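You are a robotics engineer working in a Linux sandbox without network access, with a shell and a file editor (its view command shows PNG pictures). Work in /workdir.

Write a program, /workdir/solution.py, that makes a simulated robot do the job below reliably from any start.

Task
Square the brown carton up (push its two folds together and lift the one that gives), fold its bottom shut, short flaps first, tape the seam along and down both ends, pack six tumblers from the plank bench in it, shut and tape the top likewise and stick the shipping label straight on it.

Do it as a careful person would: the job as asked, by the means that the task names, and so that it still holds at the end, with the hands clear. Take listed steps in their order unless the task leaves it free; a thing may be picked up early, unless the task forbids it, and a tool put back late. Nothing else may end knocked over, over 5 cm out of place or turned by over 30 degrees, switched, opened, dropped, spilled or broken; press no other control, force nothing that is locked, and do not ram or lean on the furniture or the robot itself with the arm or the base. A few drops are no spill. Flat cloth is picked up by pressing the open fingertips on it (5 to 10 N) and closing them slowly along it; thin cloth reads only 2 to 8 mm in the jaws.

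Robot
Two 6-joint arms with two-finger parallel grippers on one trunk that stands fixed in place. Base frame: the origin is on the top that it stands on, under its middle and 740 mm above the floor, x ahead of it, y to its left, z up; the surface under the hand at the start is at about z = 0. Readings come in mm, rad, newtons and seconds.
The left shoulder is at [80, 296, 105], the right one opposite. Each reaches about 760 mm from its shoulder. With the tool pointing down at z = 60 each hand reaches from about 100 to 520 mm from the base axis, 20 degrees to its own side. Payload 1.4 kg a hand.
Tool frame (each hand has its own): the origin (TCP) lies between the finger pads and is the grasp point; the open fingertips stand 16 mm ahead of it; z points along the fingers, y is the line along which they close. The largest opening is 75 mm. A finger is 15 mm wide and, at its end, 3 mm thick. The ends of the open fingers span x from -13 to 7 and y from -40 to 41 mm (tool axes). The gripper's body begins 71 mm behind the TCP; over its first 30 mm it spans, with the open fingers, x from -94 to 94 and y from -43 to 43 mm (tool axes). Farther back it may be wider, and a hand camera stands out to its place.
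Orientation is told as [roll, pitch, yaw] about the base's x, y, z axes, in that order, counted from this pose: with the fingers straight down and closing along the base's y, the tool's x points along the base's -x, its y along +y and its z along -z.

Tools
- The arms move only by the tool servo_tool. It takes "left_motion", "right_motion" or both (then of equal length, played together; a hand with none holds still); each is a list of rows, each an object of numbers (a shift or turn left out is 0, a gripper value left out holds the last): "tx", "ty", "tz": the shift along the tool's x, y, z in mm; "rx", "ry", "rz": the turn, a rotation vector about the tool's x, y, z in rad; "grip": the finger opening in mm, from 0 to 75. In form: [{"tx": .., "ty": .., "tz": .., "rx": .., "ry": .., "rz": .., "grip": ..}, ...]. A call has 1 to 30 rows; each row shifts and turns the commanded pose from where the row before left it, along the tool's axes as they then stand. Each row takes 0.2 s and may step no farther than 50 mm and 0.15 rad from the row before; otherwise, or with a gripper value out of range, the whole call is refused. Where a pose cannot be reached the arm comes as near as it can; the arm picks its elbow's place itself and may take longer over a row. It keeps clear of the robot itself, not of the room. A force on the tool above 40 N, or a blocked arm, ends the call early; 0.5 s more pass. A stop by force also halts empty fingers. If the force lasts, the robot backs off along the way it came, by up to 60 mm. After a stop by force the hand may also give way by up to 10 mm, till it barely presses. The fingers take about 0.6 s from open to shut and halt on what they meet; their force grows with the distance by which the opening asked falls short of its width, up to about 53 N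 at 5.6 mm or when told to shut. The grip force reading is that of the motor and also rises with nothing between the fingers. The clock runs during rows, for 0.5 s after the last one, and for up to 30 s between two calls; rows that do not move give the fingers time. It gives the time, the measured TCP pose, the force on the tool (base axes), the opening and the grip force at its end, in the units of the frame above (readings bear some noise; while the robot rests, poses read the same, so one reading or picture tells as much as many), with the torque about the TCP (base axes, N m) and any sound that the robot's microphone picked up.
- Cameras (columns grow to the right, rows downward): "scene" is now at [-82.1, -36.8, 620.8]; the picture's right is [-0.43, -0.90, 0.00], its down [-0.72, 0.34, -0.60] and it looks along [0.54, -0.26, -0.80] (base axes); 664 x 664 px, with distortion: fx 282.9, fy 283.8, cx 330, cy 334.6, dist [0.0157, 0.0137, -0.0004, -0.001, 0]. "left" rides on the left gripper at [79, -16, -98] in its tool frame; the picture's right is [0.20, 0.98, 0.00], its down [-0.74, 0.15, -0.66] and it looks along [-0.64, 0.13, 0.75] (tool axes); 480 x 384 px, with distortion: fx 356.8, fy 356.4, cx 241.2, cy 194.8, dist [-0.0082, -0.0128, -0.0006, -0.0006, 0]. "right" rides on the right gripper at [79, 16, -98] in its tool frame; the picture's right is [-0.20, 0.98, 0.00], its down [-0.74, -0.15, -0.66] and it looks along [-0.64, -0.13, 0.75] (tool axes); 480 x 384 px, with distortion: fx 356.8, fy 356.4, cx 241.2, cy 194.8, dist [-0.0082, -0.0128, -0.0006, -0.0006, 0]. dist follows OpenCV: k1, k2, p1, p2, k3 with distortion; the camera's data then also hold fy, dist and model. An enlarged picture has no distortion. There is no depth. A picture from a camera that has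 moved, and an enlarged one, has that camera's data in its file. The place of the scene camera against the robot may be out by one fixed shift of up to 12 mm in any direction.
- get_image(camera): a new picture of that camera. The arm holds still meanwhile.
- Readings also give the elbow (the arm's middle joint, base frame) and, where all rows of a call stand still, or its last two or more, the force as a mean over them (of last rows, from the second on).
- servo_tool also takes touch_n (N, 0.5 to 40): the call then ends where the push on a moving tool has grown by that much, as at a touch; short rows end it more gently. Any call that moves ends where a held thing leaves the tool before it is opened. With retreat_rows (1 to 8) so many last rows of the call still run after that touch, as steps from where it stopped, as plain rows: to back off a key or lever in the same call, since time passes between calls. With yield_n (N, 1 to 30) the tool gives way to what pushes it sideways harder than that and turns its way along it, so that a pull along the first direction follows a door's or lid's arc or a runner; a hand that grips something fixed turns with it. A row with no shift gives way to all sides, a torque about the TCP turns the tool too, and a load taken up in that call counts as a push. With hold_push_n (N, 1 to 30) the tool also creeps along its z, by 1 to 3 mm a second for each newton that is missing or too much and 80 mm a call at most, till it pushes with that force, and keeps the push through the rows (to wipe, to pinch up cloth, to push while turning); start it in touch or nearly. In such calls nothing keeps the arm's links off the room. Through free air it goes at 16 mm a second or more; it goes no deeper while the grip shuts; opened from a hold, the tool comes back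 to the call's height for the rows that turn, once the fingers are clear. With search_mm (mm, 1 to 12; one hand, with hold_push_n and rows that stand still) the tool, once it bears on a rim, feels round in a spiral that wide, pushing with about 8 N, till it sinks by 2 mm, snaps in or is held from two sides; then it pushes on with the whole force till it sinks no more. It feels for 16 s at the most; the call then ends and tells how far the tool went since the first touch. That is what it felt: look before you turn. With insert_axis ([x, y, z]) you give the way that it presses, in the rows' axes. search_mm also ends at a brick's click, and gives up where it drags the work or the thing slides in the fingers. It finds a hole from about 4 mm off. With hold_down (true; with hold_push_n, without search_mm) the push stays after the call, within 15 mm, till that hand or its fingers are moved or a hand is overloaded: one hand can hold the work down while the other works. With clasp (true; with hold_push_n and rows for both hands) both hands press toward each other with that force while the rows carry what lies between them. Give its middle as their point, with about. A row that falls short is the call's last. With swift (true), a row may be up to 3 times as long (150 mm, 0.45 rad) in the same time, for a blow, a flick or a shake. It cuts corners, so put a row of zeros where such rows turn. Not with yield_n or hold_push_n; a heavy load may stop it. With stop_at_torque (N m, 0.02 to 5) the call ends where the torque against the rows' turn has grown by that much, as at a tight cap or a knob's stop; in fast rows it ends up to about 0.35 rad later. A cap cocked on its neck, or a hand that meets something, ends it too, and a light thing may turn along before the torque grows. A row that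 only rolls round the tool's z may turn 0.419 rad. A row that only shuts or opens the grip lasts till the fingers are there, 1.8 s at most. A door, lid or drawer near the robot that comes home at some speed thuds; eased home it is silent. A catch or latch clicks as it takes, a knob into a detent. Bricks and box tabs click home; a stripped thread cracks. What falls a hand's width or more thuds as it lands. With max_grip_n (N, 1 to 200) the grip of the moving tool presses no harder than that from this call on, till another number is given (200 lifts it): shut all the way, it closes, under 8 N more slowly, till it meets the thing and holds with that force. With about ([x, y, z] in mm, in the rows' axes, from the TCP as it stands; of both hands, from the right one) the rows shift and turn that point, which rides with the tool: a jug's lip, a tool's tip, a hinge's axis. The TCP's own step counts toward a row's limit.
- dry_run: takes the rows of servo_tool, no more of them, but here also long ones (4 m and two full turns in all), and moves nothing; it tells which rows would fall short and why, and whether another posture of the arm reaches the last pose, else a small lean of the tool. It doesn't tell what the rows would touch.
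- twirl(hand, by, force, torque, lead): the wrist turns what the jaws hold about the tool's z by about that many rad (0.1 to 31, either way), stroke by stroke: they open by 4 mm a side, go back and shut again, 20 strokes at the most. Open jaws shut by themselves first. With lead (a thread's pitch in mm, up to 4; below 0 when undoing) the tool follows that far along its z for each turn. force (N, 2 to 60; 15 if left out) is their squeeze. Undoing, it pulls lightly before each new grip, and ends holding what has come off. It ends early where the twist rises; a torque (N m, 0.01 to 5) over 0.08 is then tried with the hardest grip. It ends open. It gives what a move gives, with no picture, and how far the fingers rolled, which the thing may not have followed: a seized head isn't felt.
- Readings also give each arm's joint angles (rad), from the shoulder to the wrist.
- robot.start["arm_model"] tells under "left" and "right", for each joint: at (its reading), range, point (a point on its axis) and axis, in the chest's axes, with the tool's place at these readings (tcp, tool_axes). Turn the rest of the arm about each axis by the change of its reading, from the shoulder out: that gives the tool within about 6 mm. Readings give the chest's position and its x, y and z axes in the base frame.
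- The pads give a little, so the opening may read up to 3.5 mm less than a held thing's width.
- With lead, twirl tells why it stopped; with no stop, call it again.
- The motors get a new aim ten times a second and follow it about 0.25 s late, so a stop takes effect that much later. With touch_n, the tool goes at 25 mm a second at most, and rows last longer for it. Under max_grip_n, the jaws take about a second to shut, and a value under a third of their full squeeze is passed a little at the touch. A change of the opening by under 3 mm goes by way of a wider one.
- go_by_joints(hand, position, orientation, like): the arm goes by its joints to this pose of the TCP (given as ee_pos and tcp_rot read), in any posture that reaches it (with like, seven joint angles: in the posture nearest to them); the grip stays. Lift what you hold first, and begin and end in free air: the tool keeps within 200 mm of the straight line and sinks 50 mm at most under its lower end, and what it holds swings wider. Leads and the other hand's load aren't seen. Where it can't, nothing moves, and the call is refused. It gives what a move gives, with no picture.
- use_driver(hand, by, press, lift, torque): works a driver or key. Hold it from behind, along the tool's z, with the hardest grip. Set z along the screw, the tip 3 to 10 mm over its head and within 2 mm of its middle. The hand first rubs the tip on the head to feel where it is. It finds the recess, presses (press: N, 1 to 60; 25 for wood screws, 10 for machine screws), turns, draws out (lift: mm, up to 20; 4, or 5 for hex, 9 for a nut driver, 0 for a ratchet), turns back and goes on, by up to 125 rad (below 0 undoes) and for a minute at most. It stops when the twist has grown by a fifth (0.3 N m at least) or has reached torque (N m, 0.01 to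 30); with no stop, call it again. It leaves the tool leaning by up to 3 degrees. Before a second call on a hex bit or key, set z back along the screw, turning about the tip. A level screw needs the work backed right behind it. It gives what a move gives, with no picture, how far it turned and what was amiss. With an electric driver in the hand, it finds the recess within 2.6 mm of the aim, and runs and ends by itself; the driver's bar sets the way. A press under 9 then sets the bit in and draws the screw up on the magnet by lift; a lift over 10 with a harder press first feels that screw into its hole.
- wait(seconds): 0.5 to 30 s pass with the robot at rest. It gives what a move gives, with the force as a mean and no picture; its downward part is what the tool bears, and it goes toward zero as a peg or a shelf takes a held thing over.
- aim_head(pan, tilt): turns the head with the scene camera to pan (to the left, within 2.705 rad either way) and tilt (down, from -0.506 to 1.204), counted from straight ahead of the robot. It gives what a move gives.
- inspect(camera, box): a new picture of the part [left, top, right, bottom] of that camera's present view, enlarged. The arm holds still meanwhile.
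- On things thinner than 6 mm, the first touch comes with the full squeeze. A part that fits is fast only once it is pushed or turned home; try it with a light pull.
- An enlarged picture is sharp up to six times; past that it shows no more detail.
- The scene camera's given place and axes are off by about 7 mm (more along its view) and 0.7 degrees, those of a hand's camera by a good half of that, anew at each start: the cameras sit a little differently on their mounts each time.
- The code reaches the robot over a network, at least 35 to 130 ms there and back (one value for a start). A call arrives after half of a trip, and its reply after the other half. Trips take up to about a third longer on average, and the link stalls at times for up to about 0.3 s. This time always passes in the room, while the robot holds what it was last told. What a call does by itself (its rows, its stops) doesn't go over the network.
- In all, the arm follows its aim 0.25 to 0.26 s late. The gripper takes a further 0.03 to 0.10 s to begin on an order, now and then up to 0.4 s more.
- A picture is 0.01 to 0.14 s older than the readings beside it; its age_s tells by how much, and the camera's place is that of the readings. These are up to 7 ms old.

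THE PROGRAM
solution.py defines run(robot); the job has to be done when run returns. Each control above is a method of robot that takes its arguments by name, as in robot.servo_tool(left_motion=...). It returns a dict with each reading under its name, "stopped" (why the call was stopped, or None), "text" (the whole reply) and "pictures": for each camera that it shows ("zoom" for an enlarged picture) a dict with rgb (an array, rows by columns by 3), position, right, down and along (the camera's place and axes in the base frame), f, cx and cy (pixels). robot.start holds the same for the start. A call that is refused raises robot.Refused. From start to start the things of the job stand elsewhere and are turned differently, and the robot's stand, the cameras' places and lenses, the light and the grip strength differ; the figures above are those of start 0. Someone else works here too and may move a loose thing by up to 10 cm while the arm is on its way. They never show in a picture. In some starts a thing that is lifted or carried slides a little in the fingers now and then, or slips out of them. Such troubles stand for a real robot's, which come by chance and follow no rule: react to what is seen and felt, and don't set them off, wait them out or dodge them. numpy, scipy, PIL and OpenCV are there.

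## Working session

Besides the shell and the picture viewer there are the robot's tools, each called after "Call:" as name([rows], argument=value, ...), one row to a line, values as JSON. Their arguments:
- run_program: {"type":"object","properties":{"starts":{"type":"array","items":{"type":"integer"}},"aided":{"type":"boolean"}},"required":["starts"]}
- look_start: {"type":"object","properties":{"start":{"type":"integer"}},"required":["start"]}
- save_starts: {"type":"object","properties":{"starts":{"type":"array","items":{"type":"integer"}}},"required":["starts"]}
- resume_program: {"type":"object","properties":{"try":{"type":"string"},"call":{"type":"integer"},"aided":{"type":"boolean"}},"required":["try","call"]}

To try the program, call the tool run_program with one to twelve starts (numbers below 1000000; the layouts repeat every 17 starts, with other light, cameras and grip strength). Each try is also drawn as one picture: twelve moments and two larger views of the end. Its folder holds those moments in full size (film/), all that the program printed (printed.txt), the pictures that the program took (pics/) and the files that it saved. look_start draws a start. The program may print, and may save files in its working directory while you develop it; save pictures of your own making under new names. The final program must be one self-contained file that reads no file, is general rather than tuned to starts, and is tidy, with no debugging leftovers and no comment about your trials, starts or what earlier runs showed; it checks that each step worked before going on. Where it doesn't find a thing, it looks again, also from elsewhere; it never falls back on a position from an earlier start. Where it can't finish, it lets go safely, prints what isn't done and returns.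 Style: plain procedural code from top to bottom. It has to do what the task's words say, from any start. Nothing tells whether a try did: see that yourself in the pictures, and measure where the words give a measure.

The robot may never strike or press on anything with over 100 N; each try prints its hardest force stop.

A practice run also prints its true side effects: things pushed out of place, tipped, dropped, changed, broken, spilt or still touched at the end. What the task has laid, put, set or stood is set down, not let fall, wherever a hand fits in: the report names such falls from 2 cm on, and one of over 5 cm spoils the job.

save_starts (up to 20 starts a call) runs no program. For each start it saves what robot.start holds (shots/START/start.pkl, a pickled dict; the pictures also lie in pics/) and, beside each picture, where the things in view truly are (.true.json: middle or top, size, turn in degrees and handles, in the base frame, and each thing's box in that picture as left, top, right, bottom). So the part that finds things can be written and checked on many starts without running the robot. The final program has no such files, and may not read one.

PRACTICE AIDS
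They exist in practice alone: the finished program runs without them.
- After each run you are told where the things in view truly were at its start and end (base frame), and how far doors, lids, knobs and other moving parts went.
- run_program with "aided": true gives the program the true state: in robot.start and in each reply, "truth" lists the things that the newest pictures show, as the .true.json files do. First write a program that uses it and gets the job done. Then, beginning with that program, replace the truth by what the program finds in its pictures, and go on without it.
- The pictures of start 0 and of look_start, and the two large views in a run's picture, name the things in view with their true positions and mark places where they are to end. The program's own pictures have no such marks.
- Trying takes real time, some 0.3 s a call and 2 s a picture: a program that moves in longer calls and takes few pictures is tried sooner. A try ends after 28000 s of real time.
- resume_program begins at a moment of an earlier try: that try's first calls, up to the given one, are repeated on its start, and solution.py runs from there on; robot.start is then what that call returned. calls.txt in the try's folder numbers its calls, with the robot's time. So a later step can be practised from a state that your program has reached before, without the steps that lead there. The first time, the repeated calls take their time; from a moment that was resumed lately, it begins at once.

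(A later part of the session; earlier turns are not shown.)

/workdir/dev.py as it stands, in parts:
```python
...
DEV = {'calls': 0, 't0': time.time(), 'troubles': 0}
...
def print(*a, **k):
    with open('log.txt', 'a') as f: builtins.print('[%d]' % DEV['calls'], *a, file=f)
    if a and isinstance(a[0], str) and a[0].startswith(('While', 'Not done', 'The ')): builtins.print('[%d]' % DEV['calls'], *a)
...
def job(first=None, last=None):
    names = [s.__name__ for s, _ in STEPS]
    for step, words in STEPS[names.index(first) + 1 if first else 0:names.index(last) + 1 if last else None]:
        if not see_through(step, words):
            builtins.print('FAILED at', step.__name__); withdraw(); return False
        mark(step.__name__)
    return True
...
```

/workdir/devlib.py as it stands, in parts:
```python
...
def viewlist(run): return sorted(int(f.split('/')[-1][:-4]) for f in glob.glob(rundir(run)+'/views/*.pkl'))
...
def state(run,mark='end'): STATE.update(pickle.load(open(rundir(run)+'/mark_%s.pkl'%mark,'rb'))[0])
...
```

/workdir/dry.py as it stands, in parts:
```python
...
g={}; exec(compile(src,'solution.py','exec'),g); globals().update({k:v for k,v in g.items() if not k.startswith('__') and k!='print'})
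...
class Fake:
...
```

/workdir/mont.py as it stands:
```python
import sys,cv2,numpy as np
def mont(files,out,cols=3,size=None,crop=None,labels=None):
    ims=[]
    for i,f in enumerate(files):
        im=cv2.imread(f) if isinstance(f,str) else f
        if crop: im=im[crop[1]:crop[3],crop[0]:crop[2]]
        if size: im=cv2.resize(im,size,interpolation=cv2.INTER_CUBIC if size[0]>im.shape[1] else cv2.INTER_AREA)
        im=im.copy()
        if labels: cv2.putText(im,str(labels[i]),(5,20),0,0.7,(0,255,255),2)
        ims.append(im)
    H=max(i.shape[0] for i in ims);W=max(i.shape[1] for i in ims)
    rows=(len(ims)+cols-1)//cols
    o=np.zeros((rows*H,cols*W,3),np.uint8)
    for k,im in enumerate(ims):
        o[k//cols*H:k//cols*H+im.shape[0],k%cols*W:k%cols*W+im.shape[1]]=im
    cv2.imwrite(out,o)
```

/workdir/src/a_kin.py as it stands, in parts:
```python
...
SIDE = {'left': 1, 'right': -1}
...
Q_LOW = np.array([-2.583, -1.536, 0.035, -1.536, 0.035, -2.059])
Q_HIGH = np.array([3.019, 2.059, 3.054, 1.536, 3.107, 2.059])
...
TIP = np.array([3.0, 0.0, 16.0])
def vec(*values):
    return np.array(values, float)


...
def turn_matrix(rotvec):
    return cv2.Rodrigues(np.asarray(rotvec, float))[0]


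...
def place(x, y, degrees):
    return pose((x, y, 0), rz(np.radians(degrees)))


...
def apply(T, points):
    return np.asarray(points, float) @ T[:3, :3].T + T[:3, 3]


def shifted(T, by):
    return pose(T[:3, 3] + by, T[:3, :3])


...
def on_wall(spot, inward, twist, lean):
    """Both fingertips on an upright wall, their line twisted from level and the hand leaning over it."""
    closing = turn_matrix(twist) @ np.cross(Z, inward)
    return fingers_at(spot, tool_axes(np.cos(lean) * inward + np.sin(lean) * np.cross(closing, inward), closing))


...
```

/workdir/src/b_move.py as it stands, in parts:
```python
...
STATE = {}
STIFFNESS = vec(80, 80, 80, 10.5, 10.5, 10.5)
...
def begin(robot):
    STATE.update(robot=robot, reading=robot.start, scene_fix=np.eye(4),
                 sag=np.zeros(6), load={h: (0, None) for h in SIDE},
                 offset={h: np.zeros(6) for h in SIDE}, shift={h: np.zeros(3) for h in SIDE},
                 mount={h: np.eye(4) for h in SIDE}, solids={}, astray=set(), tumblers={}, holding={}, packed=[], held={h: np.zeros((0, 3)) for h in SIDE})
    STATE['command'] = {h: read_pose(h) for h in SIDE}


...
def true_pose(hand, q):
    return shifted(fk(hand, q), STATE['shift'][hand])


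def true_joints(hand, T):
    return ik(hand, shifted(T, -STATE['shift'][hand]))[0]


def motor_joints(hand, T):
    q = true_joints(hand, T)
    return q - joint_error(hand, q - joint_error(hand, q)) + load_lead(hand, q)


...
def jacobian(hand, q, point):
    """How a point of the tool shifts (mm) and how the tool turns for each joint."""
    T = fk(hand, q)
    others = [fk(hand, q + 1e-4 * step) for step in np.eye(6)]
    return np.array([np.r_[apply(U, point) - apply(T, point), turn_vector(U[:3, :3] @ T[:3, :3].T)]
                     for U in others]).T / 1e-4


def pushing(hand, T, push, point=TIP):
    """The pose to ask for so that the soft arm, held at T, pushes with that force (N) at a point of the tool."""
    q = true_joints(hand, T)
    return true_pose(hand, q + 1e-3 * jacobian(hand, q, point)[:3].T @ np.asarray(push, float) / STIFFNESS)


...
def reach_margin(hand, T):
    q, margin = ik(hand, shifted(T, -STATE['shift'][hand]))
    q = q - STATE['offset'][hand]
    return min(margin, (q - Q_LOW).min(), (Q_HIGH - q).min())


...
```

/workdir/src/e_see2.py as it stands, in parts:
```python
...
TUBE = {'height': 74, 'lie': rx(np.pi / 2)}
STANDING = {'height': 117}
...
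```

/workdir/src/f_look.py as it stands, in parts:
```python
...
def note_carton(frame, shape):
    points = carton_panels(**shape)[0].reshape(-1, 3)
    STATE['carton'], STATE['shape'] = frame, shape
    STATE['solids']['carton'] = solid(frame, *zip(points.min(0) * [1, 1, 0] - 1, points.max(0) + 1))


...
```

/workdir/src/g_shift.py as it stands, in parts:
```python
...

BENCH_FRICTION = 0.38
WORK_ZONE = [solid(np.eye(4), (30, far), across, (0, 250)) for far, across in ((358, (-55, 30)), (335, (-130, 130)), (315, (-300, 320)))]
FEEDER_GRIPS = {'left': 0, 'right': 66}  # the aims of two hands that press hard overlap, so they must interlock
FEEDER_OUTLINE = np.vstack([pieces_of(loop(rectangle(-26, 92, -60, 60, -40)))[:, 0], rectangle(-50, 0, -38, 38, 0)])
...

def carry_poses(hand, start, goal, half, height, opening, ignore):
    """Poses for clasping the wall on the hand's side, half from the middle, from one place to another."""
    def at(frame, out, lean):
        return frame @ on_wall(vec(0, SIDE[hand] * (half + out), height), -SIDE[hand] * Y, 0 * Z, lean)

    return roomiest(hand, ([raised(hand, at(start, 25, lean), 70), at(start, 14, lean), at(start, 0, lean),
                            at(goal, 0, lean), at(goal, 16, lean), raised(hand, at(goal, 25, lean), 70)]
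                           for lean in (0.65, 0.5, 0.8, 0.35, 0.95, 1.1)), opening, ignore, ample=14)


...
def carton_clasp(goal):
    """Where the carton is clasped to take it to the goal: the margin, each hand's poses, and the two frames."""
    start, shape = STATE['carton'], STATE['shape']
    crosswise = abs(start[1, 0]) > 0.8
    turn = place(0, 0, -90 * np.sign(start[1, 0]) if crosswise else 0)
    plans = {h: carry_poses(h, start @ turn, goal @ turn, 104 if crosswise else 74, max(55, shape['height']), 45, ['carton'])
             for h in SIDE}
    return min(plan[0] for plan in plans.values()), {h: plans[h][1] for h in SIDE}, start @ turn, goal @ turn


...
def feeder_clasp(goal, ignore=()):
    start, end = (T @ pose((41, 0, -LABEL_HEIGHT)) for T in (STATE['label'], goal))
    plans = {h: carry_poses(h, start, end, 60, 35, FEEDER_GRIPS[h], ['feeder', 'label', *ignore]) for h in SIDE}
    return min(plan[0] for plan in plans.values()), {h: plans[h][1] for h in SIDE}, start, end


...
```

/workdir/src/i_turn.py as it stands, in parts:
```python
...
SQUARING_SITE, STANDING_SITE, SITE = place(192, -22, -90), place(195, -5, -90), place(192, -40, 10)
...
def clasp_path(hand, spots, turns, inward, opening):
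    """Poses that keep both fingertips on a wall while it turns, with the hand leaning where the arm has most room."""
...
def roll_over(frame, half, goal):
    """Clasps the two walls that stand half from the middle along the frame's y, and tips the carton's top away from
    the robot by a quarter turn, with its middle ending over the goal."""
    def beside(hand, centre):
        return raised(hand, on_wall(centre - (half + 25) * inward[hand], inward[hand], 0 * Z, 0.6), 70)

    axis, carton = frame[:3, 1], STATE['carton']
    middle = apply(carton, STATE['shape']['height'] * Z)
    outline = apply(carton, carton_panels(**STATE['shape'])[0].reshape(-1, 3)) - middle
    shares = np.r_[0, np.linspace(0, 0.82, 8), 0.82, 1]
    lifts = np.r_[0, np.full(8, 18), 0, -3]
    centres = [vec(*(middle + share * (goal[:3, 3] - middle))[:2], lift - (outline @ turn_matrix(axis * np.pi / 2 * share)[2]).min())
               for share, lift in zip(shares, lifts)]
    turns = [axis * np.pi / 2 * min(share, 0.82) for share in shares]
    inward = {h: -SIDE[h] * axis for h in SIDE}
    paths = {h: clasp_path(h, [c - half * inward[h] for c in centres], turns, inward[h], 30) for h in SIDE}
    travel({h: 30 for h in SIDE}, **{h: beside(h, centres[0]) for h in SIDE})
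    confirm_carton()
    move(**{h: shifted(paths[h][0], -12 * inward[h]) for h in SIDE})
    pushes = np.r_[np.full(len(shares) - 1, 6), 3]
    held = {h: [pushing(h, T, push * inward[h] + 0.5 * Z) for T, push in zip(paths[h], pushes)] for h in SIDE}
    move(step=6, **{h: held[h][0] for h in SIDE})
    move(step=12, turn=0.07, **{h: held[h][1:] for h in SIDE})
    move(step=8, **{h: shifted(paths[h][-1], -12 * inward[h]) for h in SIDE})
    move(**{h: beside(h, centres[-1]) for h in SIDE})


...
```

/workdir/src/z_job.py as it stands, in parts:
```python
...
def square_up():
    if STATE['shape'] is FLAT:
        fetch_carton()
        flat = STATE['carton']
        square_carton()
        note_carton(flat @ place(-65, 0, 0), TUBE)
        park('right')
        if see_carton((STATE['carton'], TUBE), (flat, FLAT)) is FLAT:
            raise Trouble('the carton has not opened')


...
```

View /workdir/v/a.png

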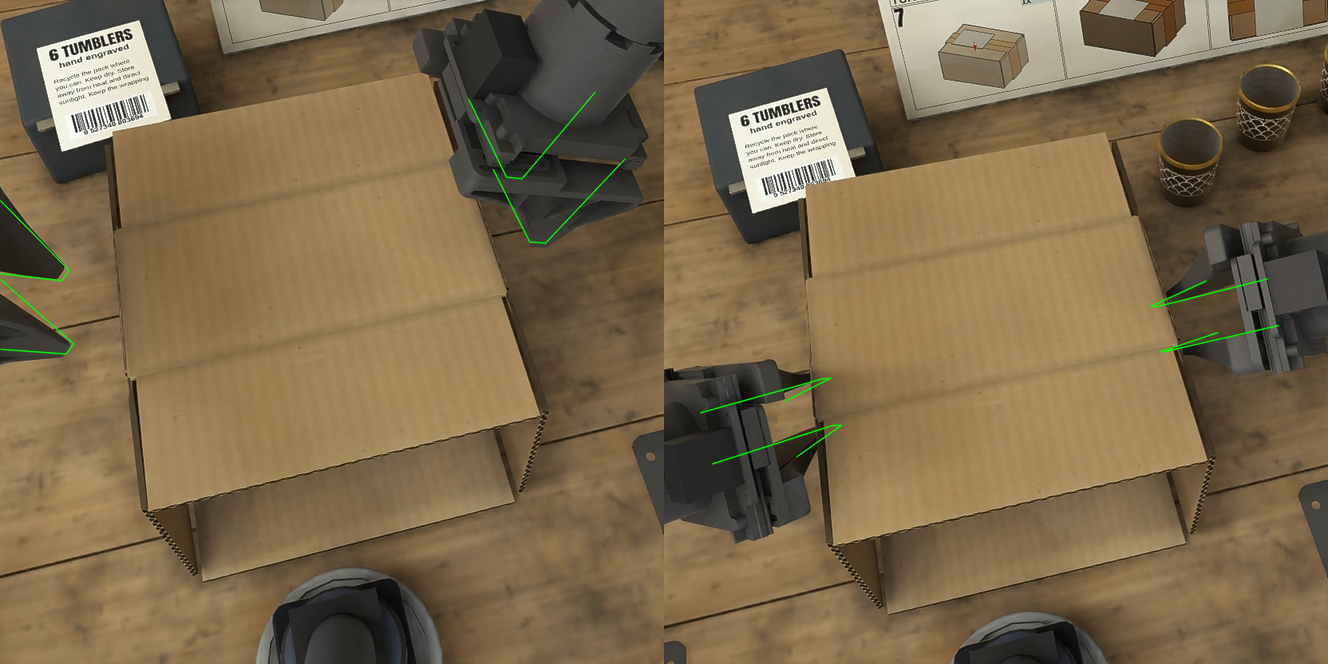

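```bash
cd /workdir; cat > t.py <<'E'
from devlib import *
state('063_start9','square_up')
note_carton(place(191,-20,-89.6),TUBE)
margin, poses, start, goal = carton_clasp(STANDING_SITE)
def clasped(hand, k, frame, up, force):
        return pushing(hand, shifted(poses[hand][k], up * Z), force - 5 * SIDE[hand] * frame[:3, 1])
for h in SIDE:
    print(h, np.degrees(np.arcsin(-poses[h][2][2,2])))
    for T in (poses[h][2],clasped(h,2,start,0,0),clasped(h,2,start,8,0),clasped(h,3,goal,8,0),clasped(h,3,goal,0,0),poses[h][3],poses[h][4]):
        print(apply(T,TIP).round(),true_joints(h,T), round(reach_margin(h,T),2))
    q=true_joints(h,poses[h][2]); J=jacobian(h,q,TIP)[:3]; print(J@np.diag(1e-3/STIFFNESS)@J.T)
E
python3 t.py
```

```text
left 37.24225668350351
[190.  84.  74.] [ 0.61 -0.57  2.57  0.5   0.86 -0.71] 0.49
[193.  71.  88.] [ 0.62 -0.57  2.56  0.44  0.82 -0.71] 0.5
[193.  71.  96.] [ 0.62 -0.58  2.53  0.48  0.82 -0.71] 0.53
[197.  87.  94.] [ 0.53 -0.58  2.52  0.57  0.75 -0.82] 0.54
[197.  86.  86.] [ 0.53 -0.57  2.54  0.53  0.75 -0.82] 0.51
[195.  99.  74.] [ 0.52 -0.57  2.55  0.58  0.81 -0.82] 0.5
[195. 115.  74.] [ 0.43 -0.58  2.55  0.68  0.76 -0.92] 0.51
[[ 5.87 -0.64  1.82]
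 [-0.64  2.74 -2.66]
 [ 1.82 -2.66  3.96]]
right 63.02535746439056
[ 192. -124.   74.] [ 0.85 -0.45  2.31  0.93  1.26 -0.67] 0.61
[199. -98.  86.] [ 0.86 -0.46  2.29  0.84  1.21 -0.67] 0.7
[199. -98.  94.] [ 0.86 -0.46  2.26  0.87  1.21 -0.67] 0.67
[202. -82.  94.] [ 0.9  -0.4   2.23  0.83  1.23 -0.63] 0.71
[202. -82.  87.] [ 0.9  -0.4   2.26  0.8   1.23 -0.63] 0.74
[ 195. -109.   74.] [ 0.89 -0.4   2.28  0.89  1.28 -0.63] 0.65
[ 195. -125.   74.] [ 0.83 -0.45  2.3   0.93  1.26 -0.68] 0.61
[[5.6  1.64 1.27]
 [1.64 5.34 2.11]
 [1.27 2.11 2.02]]
```

```bash
cd /workdir; python3 - <<'E'
def sub(f,a,b,n=1):
    s=open('src/'+f).read(); assert s.count(a)>=1,(f,a); open('src/'+f,'w').write(s.replace(a,b))
sub('b_move.py','''    q = true_joints(hand, T)
    return true_pose(hand, q + 1e-3 * jacobian(hand, q, point)[:3].T @ np.asarray(push, float) / STIFFNESS)
''','''    q, offset = true_joints(hand, T), STATE['offset'][hand]
    q = q + 1e-3 * jacobian(hand, q, point)[:3].T @ np.asarray(push, float) / STIFFNESS
    allowed = np.clip(q, Q_LOW + np.maximum(offset, 0) + 0.01, Q_HIGH + np.minimum(offset, 0) - 0.01)
    return true_pose(hand, allowed if np.abs(allowed - q).max() < 0.1 else q)
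''')
sub('g_shift.py','''def carry_poses(hand, start, goal, half, height, opening, ignore):
    """Poses for clasping the wall on the hand's side, half from the middle, from one place to another."""
    def at(frame, out, lean):
        return frame @ on_wall(vec(0, SIDE[hand] * (half + out), height), -SIDE[hand] * Y, 0 * Z, lean)
''','''def carry_poses(hand, start, goal, spot, opening, ignore):
    """Poses for clasping a spot of the wall on the hand's side, from one place to another."""
    def at(frame, out, lean):
        return frame @ on_wall(spot + SIDE[hand] * out * Y, -SIDE[hand] * Y, 0 * Z, lean)
''')
sub('g_shift.py','for lean in (0.65, 0.5, 0.8, 0.35, 0.95, 1.1))','for lean in (0.65, 0.5, 0.75, 0.35))')
sub('g_shift.py','''    plans = {h: carry_poses(h, start @ turn, goal @ turn, 104 if crosswise else 74, max(55, shape['height']), 45, ['carton'])
             for h in SIDE}
''','''    across = (104 if crosswise else 74) * Y - ASKEW * ((shape is TUBE) * Z + (shape is STANDING) * X)
    plans = {h: carry_poses(h, start @ turn, goal @ turn, max(55, shape['height']) * Z + SIDE[h] * across, 45, ['carton']) for h in SIDE}
''')
sub('g_shift.py','carry_poses(h, start, end, 60, 35, FEEDER_GRIPS[h]','carry_poses(h, start, end, vec(0, 60 * SIDE[h], 35), FEEDER_GRIPS[h]')
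sub('g_shift.py','BENCH_FRICTION = 0.38\n','BENCH_FRICTION = 0.38\nASKEW = 6  # the open carton is clasped that far off its middle, so that the squeeze holds it open\n')
sub('i_turn.py','''    paths = {h: clasp_path(h, [c - half * inward[h] for c in centres], turns, inward[h], 30) for h in SIDE}
''','''    across = [half * axis - (STATE['shape'] is TUBE) * ASKEW * turn_matrix(turn)[:, 2] for turn in turns]
    paths = {h: clasp_path(h, centres + SIDE[h] * np.array(across), turns, inward[h], 30) for h in SIDE}
''')
sub('z_job.py','flat @ place(-65, 0, 0)','flat @ place(-70, 0, 0)')
E
cat > e.py <<'E'
def experiment(robot):
    DEV['halt']=2; job()
E
cat dd; cat dry.py | head -120; time LAST=fold_bottom_long_flaps HIDE='tumbler|confirm|drag|gun|route' ./dd 0 2 | cut -c1-200
```

```text
#!/bin/bash
# dry-run several layouts on both processors
cd /workdir; export OMP_NUM_THREADS=1 OPENBLAS_NUM_THREADS=1
echo "$@" | tr ' ' '\n' | xargs -P2 -I{} sh -c 'timeout 500 python3 dry.py {} $LAST > /tmp/dry_{}.txt 2>&1'
for n in "$@"; do echo "##### $n"; grep -v -E "${HIDE:-^xxx}" /tmp/dry_$n.txt | cut -c1-220; done
# kinematic dry run of the whole job with faked perception:  python3 dry.py LAYOUT [last step]
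import os,sys,pickle,inspect,time,builtins,numpy as np
n=int(sys.argv[1]); os.makedirs('/tmp/dry%d'%n,exist_ok=True); os.chdir('/tmp/dry%d'%n)
import glob
src=''.join(open(f).read() for f in sorted(glob.glob('/workdir/src/*.py'))).replace('\ndef run(robot)','\ndef final_run(robot)')+open('/workdir/dev.py').read()
g={}; exec(compile(src,'solution.py','exec'),g); globals().update({k:v for k,v in g.items() if not k.startswith('__') and k!='print'})
S=STATE; L=pickle.load(open('/workdir/layouts.pkl','rb'))[n]
QUIET=('   roll','   lift','   fold','   drag','   levels','   shoved','   packed','take','MARK','   carton')
def say(*a,**k):
    if not (a and isinstance(a[0],str) and a[0].startswith(QUIET)): builtins.print(*[round(float(x),1) if isinstance(x,(float,np.floating)) else x for x in a])
g['print']=say
WORST={}
class Fake:
    class Refused(Exception): pass
    start=pickle.load(open('/workdir/shots/2/start.pkl','rb'))
    def servo_tool(s,left_motion=None,right_motion=None,**kw):
        r=dict(S['reading']); names=[]; f=sys._getframe()
        while f: names.append(f.f_code.co_name); f=f.f_back
        who=next(x for x in names[1:] if x not in ('g','play','move','steer','set_grip','go','roll','lift','bear_down','<genexpr>','<listcomp>','swing','dab','let_go'))
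        for h,m in (('left',left_motion),('right',right_motion)):
            if not m: continue
            T=S['command'][h]; U=aim(h); r[h+'_ee_pos']=list(U[:3,3]); r[h+'_tcp_rot']=list(Rotation.from_matrix(U[:3,:3]@TOOL_DOWN).as_euler('xyz'))
            for row in m[::-1]:
                if np.linalg.norm([row['tx'],row['ty'],row['tz']])>50 or np.linalg.norm([row['rx'],row['ry'],row['rz']])>0.15: print('   ROW TOO LONG',who,h,row)
                out=hand_points(h,row.get('grip',r[h+'_finger_gap'])); clouds,thick=postures(h,T,out)
                vals={'reach':100*reach_margin(h,T)+8,'body':body_room(h,clouds)+5}
                load=apply(T,S['held'][h]); pts=np.vstack([clouds[0],load]); ar=np.r_[thick,np.zeros(len(load))]
                for name,box in S['solids'].items():
                    if name=='carton' and who!='travel': continue
                    if who in ('take_tumbler','put_tumbler') and name.startswith('tumbler') and np.linalg.norm((S['tumblers'][name]-T[:3,3])[:2])<30: continue
                    if who in ('take_gun','put_gun_down') and name in GUN_PARTS or 'drag_gun' in names and name in GUN_PARTS or who=='lay_label' and name in ('label',) or 'slide_feeder' in names and name=='feeder': continue
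                    vals[name]=(solid_distance(pts,box)-ar).min()
                for k,v in vals.items():
                    if v<8: WORST[(who,h,k)]=min(WORST.get((who,h,k),99),round(v))
                T=T@inverse(pose([row['tx'],row['ty'],row['tz']],turn_matrix([row['rx'],row['ry'],row['rz']])))
            if 'grip' in m[-1]:
                r[h+'_finger_gap']=m[-1]['grip']
                if m[-1]['grip']==0 and 'set_grip' in names: r[h+'_finger_gap']={'take_gun':22,'take_tumbler':47}.get(names[names.index('set_grip')+1],0)
            k=len(m)
        r['clock']+=0.2*k+0.7; r['stopped']=None; r['text']=''; r['heard']='snap' if 'tape_seam' in names and '<genexpr>' in names else 'rip'
        return r
    def __getattr__(s,n): return lambda **kw: S['reading']
def nothing(*a,**k): return None
for name in ('look','look_at','snap','confirm_carton','confirm_label','true_up_gun','carton_view','mark','DEV_CARTON'): g[name]=nothing
def parked(): park('left','right')
for name in ('see_tumblers','see_gun','see_label'): g[name]=parked
def fake_survey():
    swing(left=PARKED,right=PARKED)
    S['solids']['wall']=solid(L['wall'],(0,200),(-2000,2000),(-100,1500)); S['solids']['leaflet']=solid(L['leaflet']@pose(R=ry(np.pi/6)),(0,170),(-210,210),(0,306))
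    S['wood']=pickle.load(open('/workdir/woods.pkl','rb'))[n]
    note_label(L['label']); note_carton(L['flat'],FLAT); note_gun(L['gun'])
    for k,t in enumerate(L['tumblers']): note_tumbler('tumbler %d'%k,t)
    S['homes']={'label':S['label'],'gun':S['gun']}; S['carton view']=None
def see_carton(*e):
    if e: note_carton(*e[0])
    return S['shape']
g.update(see_carton=see_carton,confirm_gun=lambda:S['gun'],feel_down=lambda *a:0,tape_shows=lambda:True,fit_carton=lambda v,s,f,*a:(f,1),
    fit_label=lambda v,f:(f,vec(100,76)),see_flaps=lambda *k:[0,0] if S['shape'] is UPRIGHT else [80,80],
    tumblers_in=lambda v,a,**k:[vec(a[0]+15,a[2]+15)])
begin(Fake()); fake_survey()
for step,words in STEPS[2:]:
    t=time.time(); c=S['reading']['clock']; WORST.clear()
    try: step()
    except Trouble as e:
        import traceback; print('TROUBLE',step.__name__,e,[f.name for f in traceback.extract_tb(sys.exc_info()[2])][1:]); print(WORST); break
    print('==',step.__name__,'cpu %d sim %d'%(time.time()-t,S['reading']['clock']-c),' '.join('%s.%s.%s=%d'%(a,b[0],k,v) for (a,b,k),v in WORST.items()))
    if step.__name__ in sys.argv[2:]: break
##### 0
relocate right 0 [ 460. -360.]
relocate right 0 [400.  40.]
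relocate left 0 [380. 140.]
relocate right 0 [ 500. -440.]
relocate left 0 [360. 240.]
TROUBLE square_up the fold does not give ['square_up', 'square_carton']
{}
##### 2
berth 14 [40. 30.]
relocate left 0 [420. 220.]
relocate left 0 [360. 300.]
relocate right 0 [ 380. -280.]
relocate left 0 [220. 360.]
relocate right 0 [ 380. -380.]
relocate right 0 [ 420. -460.]
slide feeder -2.5
TROUBLE square_up the fold does not give ['square_up', 'square_carton']
{}
real	0m9.910s
user	0m17.298s
sys	0m0.392s
```

```bash
cd /workdir; python3 - <<'E'
def sub(f,a,b,n=1):
    s=open(f).read(); assert s.count(a)>=1,(f,a); open(f,'w').write(s.replace(a,b))
sub('src/g_shift.py','def carry_poses(hand, start, goal, spot, opening, ignore):','def carry_poses(hand, start, goal, spot, opening, ignore, steepest=0.75):')
sub('src/g_shift.py','for lean in (0.65, 0.5, 0.75, 0.35))','for lean in (0.65, 0.5, 0.75, 0.35, 0.95, 1.1) if lean <= steepest)')
sub('src/g_shift.py',"['feeder', 'label', *ignore])","['feeder', 'label', *ignore], 1.1)")
sub('dry.py',"begin(Fake())","""_sq=square_carton
def fake_square():
    keep=g['pushing']; g['pushing']=lambda h,T,*a:T; _sq(); g['pushing']=keep
g['square_carton']=fake_square
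begin(Fake())""")
E
cat > sub.py <<'E'
def sub(f,a,b):
    f=f if f.endswith('dry.py') or f.startswith('dev') else 'src/'+f
    s=open(f).read(); assert s.count(a)>=1,(f,a); open(f,'w').write(s.replace(a,b))
def cut(f,a,b,new):
    f='src/'+f; s=open(f).read(); i=s.index(a); j=s.index(b,i) if b else len(s); open(f,'w').write(s[:i]+new+s[j:])
E
time LAST=fold_bottom_long_flaps HIDE='tumbler|confirm|drag|gun|route|reloc' ./dd 0 2 | cut -c1-200; cat src/h_tumbler.py
```

```text
##### 0
   span -19 [33. 85.]
   at 100 [164. 133.]
   at 135 [239.  94.]
== square_up cpu 1 sim 67 
carry 53 0 margin 14
clasp left 18 0.3 [37. 37. 30.]
clasp right 15 0.4 [37. 37. 22.]
== stand_bottom_up cpu 2 sim 25 
   tight way left 16 [-10, 59]
   tight way right 16 [-10, 59]
== fold_bottom_short_flaps cpu 0 sim 17 travel.l.carton=2 travel.r.carton=2
turn by flap 42.7 right
   tight way right 4 [59, 4]
   tight way right 10 [4, 59]
== fold_bottom_long_flaps cpu 1 sim 31 travel.r.carton=4
##### 2
berth 12.9 [40.  0.]
slide feeder 12.9
== make_room cpu 5 sim 121 
   span -19 [33. 85.]
   at 100 [164. 133.]
   at 135 [239.  94.]
== square_up cpu 1 sim 59 
carry 53 0 margin 14
clasp left 18 0.3 [37. 37. 30.]
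clasp right 15 0.4 [37. 37. 22.]
== stand_bottom_up cpu 2 sim 25 
   tight way left 16 [-10, 59]
   tight way right 16 [-10, 59]
== fold_bottom_short_flaps cpu 1 sim 17 travel.l.carton=2 travel.r.carton=2
turn by flap 42.7 right
   tight way right 4 [59, 4]
   tight way right 10 [4, 59]
== fold_bottom_long_flaps cpu 1 sim 31 travel.r.carton=4


# ---------------------------------------------------------------- tumblers

GLASS_GRIP = 49.0
GRASP_TILTS = (0, 0.3, 0.5, 0.7)
ROW_Y = 39.0


def tumbler_grasp(hand, spot, tilt, name):
    """The roomiest pose with that tilt for holding a tumbler at a spot on the bench, and its margin."""
    outward = np.arctan2(spot[1] - 300 * SIDE[hand], spot[0] - 60)
    grasps = (pose((*spot[:2], GLASS_GRIP), leaning(outward + turn, tilt))
              for turn in np.radians([0, 20, -20, 40, -40, 60, -60, 80, -80, 100, -100]))
    margin, way = roomiest(hand, ([T, raised(hand, T, 65)] for T in grasps if reach_margin(hand, shifted(T, 12 * Z)) > 0.05), 68, [name], ample=14)
    return margin, way and way[0]


def confirm_tumbler(hand, spot):
    """Where the hand's camera sees the tumbler under it. A place that surprises has to show in two pictures."""
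    (x, y), expected = spot, spot
    for within in (4, 1.5):
        seen = min(tumblers_in(look(hand), (x - 15, x + 15, y - 15, y + 15), hidden=5), default=vec(1e3, 1e3),
                   key=lambda other: np.hypot(*(other - spot)))
        print('take', hand, spot.round(), (seen - spot).round(1))  # DEV
        if np.hypot(*(seen - expected)) < within and np.hypot(*(seen - spot)) < 15:
            return seen
        expected = seen
    raise Trouble('a tumbler is not where it was')


def take_tumbler(hand, name, grasp):
    travel({hand: 68}, **{hand: raised(hand, grasp, 65)})
    seen = confirm_tumbler(hand, grasp[:2, 3])
    grasp = pose((*seen, GLASS_GRIP), grasp[:3, :3])
    move(step=15, **{hand: [raised(hand, grasp, 30), grasp]})
    if not 38 < set_grip(hand, 0, max_grip_n=15) < 54:
        set_grip(hand, 68)
        raise Trouble('the fingers have missed a tumbler')
    forget_tumbler(name)
    held = where(hand)
    STATE['holding'][hand] = (name, grasp, held[2, 3])
    STATE['held'][hand] = apply(inverse(held), np.vstack([ring_of(GLASS_RADIUS, (*held[:2, 3], z), 6) for z in (0, 58)]))
    move(step=20, **{hand: [raised(hand, grasp, 30), raised(hand, grasp, 65)]})


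def let_go(hand, opening):
    set_grip(hand, opening)
    del STATE['holding'][hand]
    STATE['held'][hand], STATE['load'][hand] = np.zeros((0, 3)), (0, None)


def put_tumbler(hand, spot):
    name, _, height = STATE['holding'][hand]
    spot = shifted(spot, (height - spot[2, 3]) * Z)
    travel(**{hand: raised(hand, spot, 65)})
    move(step=15, **{hand: [raised(hand, spot, 30), raised(hand, spot, 8), shifted(spot, -3 * Z)]})
    here = where(hand)
    let_go(hand, 68)
    note_tumbler(name, here[:3, 3])
    move(step=20, **{hand: [raised(hand, spot, 30), raised(hand, spot, 65)]})


def base_distance(hand, spot):
    return np.hypot(spot[0] - 60, spot[1] - 300 * SIDE[hand])


def free_spots(name, zones):
    """Places on the bench where a tumbler would stand clear of the zones and of everything else."""
    grid, free = (a[::4, ::4] for a in STATE['wood'])
    spots = grid[(free > 40) & (grid[..., 0] > 100) & (grid[..., 0] < 560) & (np.abs(grid[..., 1]) < 520)]
    for margin, box in [(35, zone) for zone in zones] + [(58, box) for n, box in STATE['solids'].items() if n != name]:
        spots = spots[solid_distance(spots + 10 * Z, box) > margin]
    return spots


def relocate(name, spots, takers=()):
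    """Moves a tumbler to the first of these spots that a hand can set it down on, and from which these takers can
    grip it upright. Tells whether there was one."""
    for needed in (10, 3):
        grasps = [(h, tilt, *tumbler_grasp(h, STATE['tumblers'][name], tilt, name)) for tilt in GRASP_TILTS for h in SIDE]
        grasps = [grasp for grasp in grasps if grasp[2] > needed]
        for spot in spots if grasps else ():
            for hand, tilt, _, grasp in grasps:
                margin, there = tumbler_grasp(hand, spot, tilt, name)
                if margin > needed and all(tumbler_grasp(h, spot, 0, name)[0] > needed for h in takers):
                    print('relocate', hand, tilt, spot[:2])  # DEV
                    park(OTHER[hand])
                    take_tumbler(hand, name, grasp)
                    put_tumbler(hand, there)
                    return True
    return False


def clear_tumblers(zones):
    """Sets the tumblers that stand in these zones aside, if possible where the hands that will pack them reach well."""
    def blocking():
        return [n for n, spot in STATE['tumblers'].items() if min(solid_distance(spot + 10 * Z, zone) for zone in zones) < 30]

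    def best_spots(name):
        aside = [spot for n, spot in STATE['tumblers'].items() if n not in blocking()]
        short = [h for h in ('right', 'left') if sum(base_distance(h, spot) < 440 for spot in aside) < 3] or ['left']
        return sorted(free_spots(name, zones), key=lambda spot: np.linalg.norm(spot - STATE['tumblers'][name]) + 3 * min(
            max(0, base_distance(h, spot) - 435) + 30 * k for k, h in enumerate(short)))

    while blocking():
        if not any(relocate(name, best_spots(name)) for name in sorted(blocking(), key=lambda n: -STATE['tumblers'][n][0])):
            raise Trouble('a tumbler cannot be moved out of the way')
    park('left', 'right')


def well_path(hand, x, y, heights):
    """Poses above one another in the open carton, tilted only as far as the wrist needs at each height."""
    path = []
    for z in heights:
        poses = [STATE['carton'] @ pose((x, y, z), leaning(-SIDE[hand] * np.pi / 2, tilt)) for tilt in np.arange(0, 0.9, 0.04)]
        path.append(next((T for T in poses if reach_margin(hand, T) > 0.05), poses[0]))
    return path


def shove_tumbler(hand, end):
    """With shut fingers, pushes the last tumbler of the hand's row into the corner at that end."""
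    y = ROW_Y * SIDE[hand]
    set_grip(hand, 0, max_grip_n=200)
    move(step=15, **{hand: well_path(hand, 0, y, (120, 56))})
    steer(hand, well_path(hand, 46 * end, y, (56,))[0], within=3, step=6, axes=(1, 1, 0))
    print('   shoved', tip_in(STATE['carton'], hand).round())  # DEV
    move(step=20, **{hand: well_path(hand, 25 * end, y, (70, 120, 155, 185, 215, 245))})


def pack_tumbler(hand):
    """Sets the held tumbler down in the hand's own row: the first two go into its corners, the third between them."""
    end = (1, -1, 0)[STATE['packed'].count(hand)]
    seat = (9 if end else 5) + STATE['holding'][hand][2]
    path = well_path(hand, 38 * end, ROW_Y * SIDE[hand], (245, 215, 185, 155, 120, seat + 10, seat - 3))
    confirm_carton()
    travel(**{hand: path[0]})
    move(step=15, **{hand: path[1:]})
    above = where(hand)[2, 3] - seat
    print('   packed', hand, tip_in(STATE['carton'], hand, (0, 0, 0)).round(), round(above), gap(hand))  # DEV
    if above > 14:
        move(step=15, **{hand: path[4::-1]})
        raise Trouble('a tumbler does not go down to the floor of the carton')
    let_go(hand, 58)
    STATE['packed'].append(hand)
    move(step=15, **{hand: path[4]})
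    if end:
        shove_tumbler(hand, end)
    else:
        move(step=20, **{hand: path[3::-1]})


def pack_next():
    """Packs one tumbler, or else moves one to where a hand whose row isn't full can grip it upright."""
    hands = [h for h in ('right', 'left') if STATE['packed'].count(h) < 3]
    options = [(base_distance(OTHER[h], spot), h, name, *tumbler_grasp(h, spot, 0, name))
               for h in hands for name, spot in STATE['tumblers'].items()]
    options = [option for option in options if option[3] > 5]
    if options:
        _, hand, name, _, grasp = max(options, key=lambda option: option[0])
        park(OTHER[hand])
        take_tumbler(hand, name, grasp)
        pack_tumbler(hand)
        park(hand)
        see_carton()
    elif not any(relocate(name, sorted(free_spots(name, []), key=lambda s: np.linalg.norm(s - spot)
                                       + 5 * max(0, base_distance(hands[0], s) - 430)), hands[:1])
                 for name, spot in list(STATE['tumblers'].items())):
        raise Trouble('no hand can get at a tumbler')
real	0m13.923s
user	0m24.524s
sys	0m0.588s
```

```bash
cd /workdir; ./o 063_start4 165 235 | cut -c1-200; python3 -c "
from devlib import *
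print(viewlist('063_start4')[-45:])"; cat src/e_see.py
```

```text
/workdir/runs/063_start4
[229] While making room: tumblers not found
[229] ['make_room', 'see_tumblers', 'search']
[229] MARK trouble2 clock 300.2 real 580 cpu 100
[231] C=([343,-463,2.0],-45,0) I=([315,-491,74.0],-45)
[231] MARK end clock 300.2 real 583 cpu 100
[182, 183, 184, 186, 187, 188, 189, 190, 191, 192, 193, 194, 195, 196, 197, 198, 200, 201, 202, 203, 204, 205, 206, 207, 208, 209, 210, 211, 212, 215, 216, 217, 218, 219, 220, 221, 222, 223, 224, 225, 226, 227, 229, 230, 231]


# ---------------------------------------------------------------- finding things

GLASS_RADIUS, GLASS_HEIGHT = 24.5, 58.0
LABEL_HEIGHT, FLAT_TOP = 75.0, 11.0


def tones(view):
    """Lightness, warmth (1 on the bench, near 0 on what is grey) and redness beyond the bench's, for each pixel."""
    if 'tones' not in view:
        r, g, b = np.log(cv2.GaussianBlur(view['rgb'].astype(np.float32), (0, 0), 0.7) + 10).transpose(2, 0, 1)
        warmth, redness = STATE['bench hue'][view['name']]
        view['tones'] = np.dstack([(r + g + b) / 3, 1 + (r - b - warmth) / 0.58, r - g - redness]).astype(np.float32)
    return view['tones']


def bench_hue(views):
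    """The bench's own tint in one camera."""
    grid = level_grid(60, 400, -250, 250, 8)
    r, g, b = np.log(np.vstack([values[inside] for values, inside in (sample(view, grid) for view in views)]) + 10.0).T
    wood = r - b > np.quantile(r - b, 0.3)
    return float(np.median((r - b)[wood])), float(np.median((r - g)[wood]))


def seen_from_above(view, area, cell, z):
    """A grid on a level plane over the area (x0, x1, y0, y1), the picture's three tones on it, and what it shows of it."""
    grid = level_grid(*area, cell, z)
    values, inside = sample(view, grid, tones(view))
    return grid, *np.ascontiguousarray(values.transpose(2, 0, 1)), inside


def patch(x0, x1, y0, y1, cell=2.0):
    return level_grid(x0, x1, y0, y1, cell).reshape(-1, 3)


def disc(inner, outer, centre=(0, 0, 0)):
    points = patch(-outer, outer, -outer, outer, 1.0)
    radii = np.linalg.norm(points, axis=1)
    return points[(radii >= inner) & (radii <= outer)] + centre


def mean_under(image, points, cell, yaw=0.0):
    """For each place of a top view, the image's mean under these points when they are turned by yaw and laid there."""
    at = np.rint(-(points @ rz(yaw).T)[:, :2] / cell).astype(int)
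    half = np.abs(at).max()
    kernel = np.zeros((2 * half + 1, 2 * half + 1), np.float32)
    np.add.at(kernel, (at[:, 0] + half, at[:, 1] + half), 1 / len(points))
    return cv2.filter2D(image.astype(np.float32), -1, kernel, borderType=cv2.BORDER_CONSTANT)


def peaks(score, count, apart_cells):
    score, found = score.copy(), []
    for _ in range(count):
        row, column = np.unravel_index(score.argmax(), score.shape)
        found.append((row, column))
        cv2.circle(score, (int(column), int(row)), int(apart_cells), -9, -1)
    return found


def match_shape(grid, parts, step, count):
    """The likeliest poses of a flat shape, with their scores. Its parts are pairs of a top view and points on it."""
    cell, yaws = grid[0, 0, 0] - grid[1, 0, 0], np.radians(np.arange(-180, 180, step))
    scores = np.array([sum(mean_under(image, points, cell, yaw) for image, points in parts) for yaw in yaws])
    best, turn = scores.max(0), yaws[scores.argmax(0)]
    return [(best[at], pose(grid[at], rz(turn[at]))) for at in peaks(best, count, 40 / cell)]


def corners(frame, *spans):
    return apply(frame, list(itertools.product(*spans)))


def tumblers_in(view, area, rim=GLASS_HEIGHT, hidden=3):
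    """Places of gold rims round a grey inside, the clearest first. So many twelfths of a rim may be hidden."""
    x0, x1, y0, y1 = area
    grid, light, warmth, _, inside = seen_from_above(view, (x0 - 30, x1 + 30, y0 - 30, y1 + 30), 1.0, rim)
    gold = np.where(inside, np.minimum(warmth, 1.3) + 0.5 * light, 0)
    ring, within = disc(22, 24), disc(15, 19)
    contrast = np.sort([mean_under(gold, ring[ring @ rz(a)[:, 0] > 22], 1) - mean_under(gold, within[
        within @ rz(a)[:, 0] > 0.96 * np.linalg.norm(within, axis=1)], 1) for a in np.arange(12) * np.pi / 6], axis=0)
    score = np.minimum(contrast[hidden:hidden + 4], 1).mean(0) * (mean_under((warmth < 0.75) & inside, disc(0, 18), 1) > 0.55)
    found = []
    for at in peaks(score, 6, 35):
        if score[at] > 0.55:
            near = np.maximum(score - 0.8 * score[at], 0) * (np.linalg.norm(grid - grid[at], axis=2) < 5)
            found.append(np.tensordot(near, grid[..., :2], 2) / near.sum())
    return found


# ---------------------------------------------------------------- fitting edges

def pieces_of(lines, length=20.0):
    """Straight lines cut into short pieces: an array of their end points."""
    pieces = []
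    for a, b in np.asarray(lines, float):
        cuts = np.linspace(a, b, 1 + max(1, round(np.linalg.norm(b - a) / length)))
        pieces += zip(cuts, cuts[1:])
    return np.array(pieces)


def loop(points):
    return list(zip(points, np.roll(points, -1, 0)))


def rectangle(x0, x1, y0, y1, z):
    return np.array([(x0, y0, z), (x1, y0, z), (x1, y1, z), (x0, y1, z)], float)


def card_colour(view):
    """Where the picture shows card, tape or wood, well away from the robot and whatever else is grey."""
    if 'card' not in view:
        light, warmth, _ = tones(view).transpose(2, 0, 1)
        grey = cv2.morphologyEx((warmth < 0.55).astype(np.uint8), cv2.MORPH_OPEN, np.ones((7, 7), np.uint8))
        view['card'] = 1 - cv2.dilate(grey, np.ones((9, 9), np.uint8))
    return view['card']


def edge_profiles(view, pieces, reach, blur, on_card):
    """For each piece, how much of an edge runs beside it at each half millimetre to either side (0 to 1), where the
    picture can tell, and the step in pixels across it."""
    ends = project(view, pieces)
    along = ends[:, 1] - ends[:, 0]
    scale = 0.5 * view['K'][0, 0] / np.linalg.norm(pieces.mean(1) - view['T'][:3, 3], axis=1)
    across = along[:, ::-1] * [1, -1] * (scale / (np.linalg.norm(along, axis=1) + 1e-6))[:, None]
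    offsets = np.arange(-2 * reach, 2 * reach + 1)
    uv = (ends[:, None, None, 0] + np.linspace(0.1, 0.9, 7)[:, None, None] * along[:, None, None]
          + offsets[:, None] * across[:, None, None]).astype(np.float32).reshape(-1, len(offsets), 2)
    usable = card_colour(view) if on_card else np.ones(view['rgb'].shape[:2], np.uint8)
    usable = cv2.remap(usable, uv, None, cv2.INTER_NEAREST).reshape(len(pieces), 7, -1).min(1)
    values = cv2.remap(tones(view), uv, None, cv2.INTER_LINEAR, borderMode=cv2.BORDER_REPLICATE)
    slope = gaussian_filter1d(values.reshape(len(pieces), 7, -1, 3), 2 * blur, axis=2, order=1) * 5 * blur
    strength = np.linalg.norm(np.median(slope, 1) * [1, 0.5, 0], axis=2)
    return usable * strength ** 2 / (strength ** 2 + 0.07 ** 2), usable, across


def fit_edges(view, pieces_at, frame, reach=25, turn=0.16, on_card=True):
    """Slides and turns a thing on the bench till its edges lie on the picture's. pieces_at gives the edges in sight for
    a pose. Gives the pose and the share of them that the picture bears out."""
    for span, swing_by, blur in ((reach, turn, 1.6), (5, 0, 1.0), (2.5, 0, 0.7)):
        best = (-1, None)
        shifts = np.linspace(-span, span, 2 * max(7, round(span / 1.6)) + 1)
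        tries = np.stack(np.meshgrid(shifts, shifts, np.linspace(-1, 1, 9) * min(0.04, span / 150)), -1).reshape(-1, 3)
        for yaw in np.arange(-round(swing_by / 0.08), round(swing_by / 0.08) + 1) * 0.08:
            start = frame @ pose(R=rz(yaw))
            pieces = pieces_at(start)
            width = int(1.5 * span + 12)
            profiles, _, across = edge_profiles(view, pieces, width, blur, on_card)
            middle = pieces.mean(1)
            moves = [X, Y, np.cross(Z, middle - start[:3, 3]) / 100]
            gains = np.array([((project(view, middle + d) - project(view, middle)) * across).sum(1) for d in moves])
            places = 2 * width + (tries * [1, 1, 100]) @ (gains / (across ** 2).sum(1))
            low = np.clip(places.astype(int), 0, 4 * width - 1)
            share, index = np.clip(places - low, 0, 1), np.arange(len(pieces))
            scores = (profiles[index, low] * (1 - share) + profiles[index, low + 1] * share).mean(1)
            dx, dy, twist = tries[scores.argmax()]
            best = max(best, (scores.max(), shifted(start @ pose(R=rz(twist)), (dx, dy, 0))), key=lambda option: option[0])
        frame = best[1]
    return frame, edge_support(view, pieces_at(frame), on_card)


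def edge_support(view, pieces, on_card=True):
    """The share of these edges, as far as the picture can tell, that it shows within 2 mm."""
    profiles, usable, _ = edge_profiles(view, pieces, 6, 0.8, on_card)
    return profiles[:, 8:17].max(1).sum() / max(usable[:, 8:17].max(1).sum(), 0.35 * len(pieces))


# ---------------------------------------------------------------- the things on the bench

WHOLE_BENCH = (-120, 900, -1000, 600)
FLAT_EDGES = pieces_of([((x, s * 48, FLAT_TOP), (x, s * 112, FLAT_TOP)) for s in (1, -1) for x in (-169, -33, -27.5, 167)]
                       + [((x, -44, 9), (x, 44, 9)) for x in (-172, 171)]
                       + [((a, s * y, FLAT_TOP), (b, s * y, FLAT_TOP)) for s in (1, -1)
                          for a, b, y in ((-166, -35, 112.5), (-25, 165, 116))])
ROLLER, ROLL, ROLL_RADIUS, HANDLE_HEIGHT = vec(231, -34, 0), vec(125, 26.5, 0), 54.0, 29.0
LEAFLET_UP = vec(0.5, 0, 0.866)


def flat_carton_guesses(view):
    """The flat carton shows as a smooth brown sheet with two dark slots. Its x runs from the short panel to the long."""
    grid, light, warmth, _, inside = seen_from_above(view, WHOLE_BENCH, 3.0, FLAT_TOP)
    brown = inside & (np.abs(warmth - 1) < 0.3)
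    slots = np.minimum(cv2.morphologyEx(light, cv2.MORPH_BLACKHAT, np.ones((5, 5), np.uint8)), 0.35) / 0.35
    rough = np.abs(cv2.GaussianBlur(light, (0, 0), 1.2) - cv2.GaussianBlur(light, (0, 0), 4))
    smooth = np.where(brown, 1 - np.minimum(rough / 0.03, 1), 0)
    return match_shape(grid * [1, 1, 0], [
        (cv2.dilate(slots * inside, np.ones((2, 2))), np.vstack([patch(-31, -29, 50, 110), patch(-31, -29, -110, -50)])),
        (2 * smooth, np.vstack([patch(-160, -45, -105, 105, 4), patch(-15, 160, -105, 105, 4)]))], 4, 3)


def label_guesses(view):
    """The label shows white on the dark feeder. Its x runs into the feeder."""
    grid, light, warmth, _, inside = seen_from_above(view, WHOLE_BENCH, 4.0, LABEL_HEIGHT)
    level = np.median(light[inside & (np.abs(warmth - 1) < 0.15)])
    white, dark = (inside & (warmth < 0.6) & (s * (light - level) > 0.15) for s in (1, -1))
    around = np.vstack([patch(58, 86, -54, 54), patch(-20, 58, 44, 56), patch(-20, 58, -56, -44)])
    return match_shape(grid, [(white, patch(-46, 46, -34, 34)), (dark, around)], 8, 2)


def red_parts(view):
    return tones(view)[..., 2] > 0.55


def gun_guesses(view):
    """The gun shows by its red handle and hub."""
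    grid, _, _, redness, inside = seen_from_above(view, WHOLE_BENCH, 4.0, HANDLE_HEIGHT)
    red = inside & (redness > 0.55)
    hub = sample(view, grid + 25 * Z, tones(view))[0][..., 2] > 0.55
    return match_shape(grid, [(red, patch(-60, 50, -12, 12)), (hub & inside, disc(0, 36, ROLL))], 6, 2)


def fit_label(view, frame):
    """The white rectangle that lies in the frame's plane, near its origin: its pose and its size."""
    grid = level_grid(-85, 85, -75, 75, 0.5)
    values, inside = sample(view, apply(frame, grid), tones(view))
    light, grey = values[..., 0], inside & (values[..., 1] < 0.65)
    middle = grey & (np.abs(grid[..., :2]) < 30).all(-1)
    if middle.sum() < 4000:
        return frame, np.zeros(2)
    white = (grey & (light > np.quantile(light[middle], 0.8) - 0.35)).astype(np.uint8)
    white = cv2.morphologyEx(cv2.morphologyEx(white, cv2.MORPH_CLOSE, np.ones((23, 23))), cv2.MORPH_OPEN, np.ones((25, 25)))
    shapes = cv2.findContours(white, cv2.RETR_EXTERNAL, cv2.CHAIN_APPROX_NONE)[0]
    if not shapes:
        return frame, np.zeros(2)
    columns, rows = max(shapes, key=cv2.contourArea)[:, 0].T
    rim = grid[rows, columns]

    def misfit(x):
        return (np.abs((rim - (*x[:2], 0)) @ rz(x[2] / 50))[:, :2] - x[3:]).max(1)

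    x = min((least_squares(misfit, np.r_[rim.mean(0)[:2], turn, 50, 38], loss='cauchy', f_scale=0.7) for turn in (-15, 0, 15)),
            key=lambda result: result.cost).x
    return frame @ pose((*x[:2], 0), rz(x[2] / 50)), 2 * x[3:]


def ring_of(radius, centre, count=24):
    return np.array([centre + radius * rz(a)[:, 0] for a in np.arange(count) * 2 * np.pi / count])


def fit_outline(view, mask, outline, spread):
    """Finds the numbers for which outline(numbers), points in space, runs along the mask's border; spread is their
    usual size. Gives them and the share of the points that fit."""
    mask = mask.astype(np.uint8)
    depth = cv2.distanceTransform(mask, cv2.DIST_L2, 5) - cv2.distanceTransform(1 - mask, cv2.DIST_L2, 5)

    def misfit(x):
        points = outline(x * spread)
        uv = project(view, points)
        values = map_coordinates(depth, uv.T[::-1], order=1, mode='nearest')
        values = values * np.linalg.norm(points - view['T'][:3, 3], axis=1) / view['K'][0, 0]
        return np.r_[np.where(((uv > 0) & (uv < mask.shape[::-1])).all(1), values, 2.5), x]

    x = np.zeros(len(spread))
    for scale in (10, 3, 1):
        x = least_squares(misfit, x, loss='cauchy', f_scale=scale, diff_step=None, max_nfev=30).x
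    return x * spread, np.mean(np.abs(misfit(x)[:-len(x)]) < 2)


def gun_outline(view, gun):
    """The rim of the red hub and the handle's sides and end, as the camera sees them."""
    sight = apply(inverse(gun), view['T'][:3, 3])
    normal = unit(np.cross(X, sight))
    side = np.sign(normal) * [0, 5, 10] + 6 * normal
    return apply(gun, np.vstack([ring_of(38, ROLL + 25 * np.sign(sight[2]) * Z)]
                                + [u * X + s * side for u in range(-52, 45, 8) for s in (1, -1)]
                                + [(-64, w, 13 * np.sign(sight[0] + 64)) for w in (-5, 0, 5)]))


def fit_gun(view, gun):
    """The pose of the gun where it lies, counted from the middle of its handle, and how well it fits."""
    def moved(x):
        return gun @ pose(ROLL + (*x[:2], 0), rz(x[2])) @ pose(-ROLL)

    x, share = fit_outline(view, red_parts(view), lambda x: gun_outline(view, moved(x)), vec(30, 30, 0.3))
    return moved(x), share


def find_leaflet(view):
    """The leaflet shows as a leaning white board with three rows of three drawings. Gives a score and the pose of its
    lower edge, x to its back."""
    light = cv2.GaussianBlur(tones(view)[..., 0], (0, 0), 1.0)
    cells = np.array(list(itertools.product((50, 137, 225), (-139, -4, 132))))
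    around = np.array([(0, 0), (15, 0), (-15, 0), (0, 15), (0, -15), (0, 58), (0, -58), (-30, 50), (30, -50)])
    points = (cells[:, None] + around).reshape(-1, 2) @ np.array([LEAFLET_UP, Y])
    best = (-1, pose((650, -150, 0), rz(0.25)))
    for span, step, yaws in ((500, 12, np.arange(-1.2, 1.2, 0.1)), (24, 3, np.arange(-0.16, 0.17, 0.02))):
        start = best[1]
        places = start[:3, 3] + level_grid(-span, span, -span, span, step).reshape(-1, 1, 3)
        for yaw in yaw_of(start) + yaws:
            values, inside = (a.reshape(-1, 9, 9) for a in sample(view, places + points @ rz(yaw).T, light))
            scores = (np.clip(values[..., 5:].min(2) - values[..., :5].mean(2), -0.3, 0.4) * inside.all(2)).mean(1)
            best = max(best, (scores.max(), pose(places[scores.argmax(), 0], rz(yaw))), key=lambda option: option[0])
    face = pieces_of(loop([v * LEAFLET_UP + u * Y for v, u in ((2, 210), (2, -210), (306, -210), (306, 210))]), 40)
    return best[0], fit_edges(view, lambda T: apply(T, face), best[1], 12, 0, False)[0]


def find_wall(view):
    """The foot of the wall behind the bench: the line with wood before it and none beyond. Its x points into the wall."""
    wood = (np.abs(tones(view)[..., 1] - 1) < 0.2).astype(np.float32)
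    best = (-1, None)
    for yaw in np.radians(np.arange(-20, 75, 1.5)):
        grid = level_grid(300, 1000, -250, 450, 5)
        values, inside = sample(view, grid @ rz(yaw).T, wood)
        share = (values * inside).sum(1) / (inside.sum(1) + 10)
        step = np.convolve(share, np.r_[np.ones(4), -np.ones(4)] / 4, 'valid')
        best = max(best, (step.max(), pose(rz(yaw) @ X * grid[step.argmax() + 4, 0, 0], rz(yaw))), key=lambda option: option[0])
    return best


def free_wood(view):
    """For each place on the bench, how far it is to the bench's edge or to anything that isn't wood or card."""
    grid, _, warmth, _, inside = seen_from_above(view, WHOLE_BENCH, 5.0, 0)
    wood = cv2.medianBlur((inside & (np.abs(warmth - 1) < 0.3)).astype(np.uint8), 3)
    return grid, 5 * cv2.distanceTransform(wood, cv2.DIST_L2, 5)


def tape_shares(view, points):
    """1 where the picture shows the orange of the tape at these points, else 0."""
    values, inside = sample(view, points, tones(view))
    return (inside & (values[..., 1] > 1.5)).astype(float)
```

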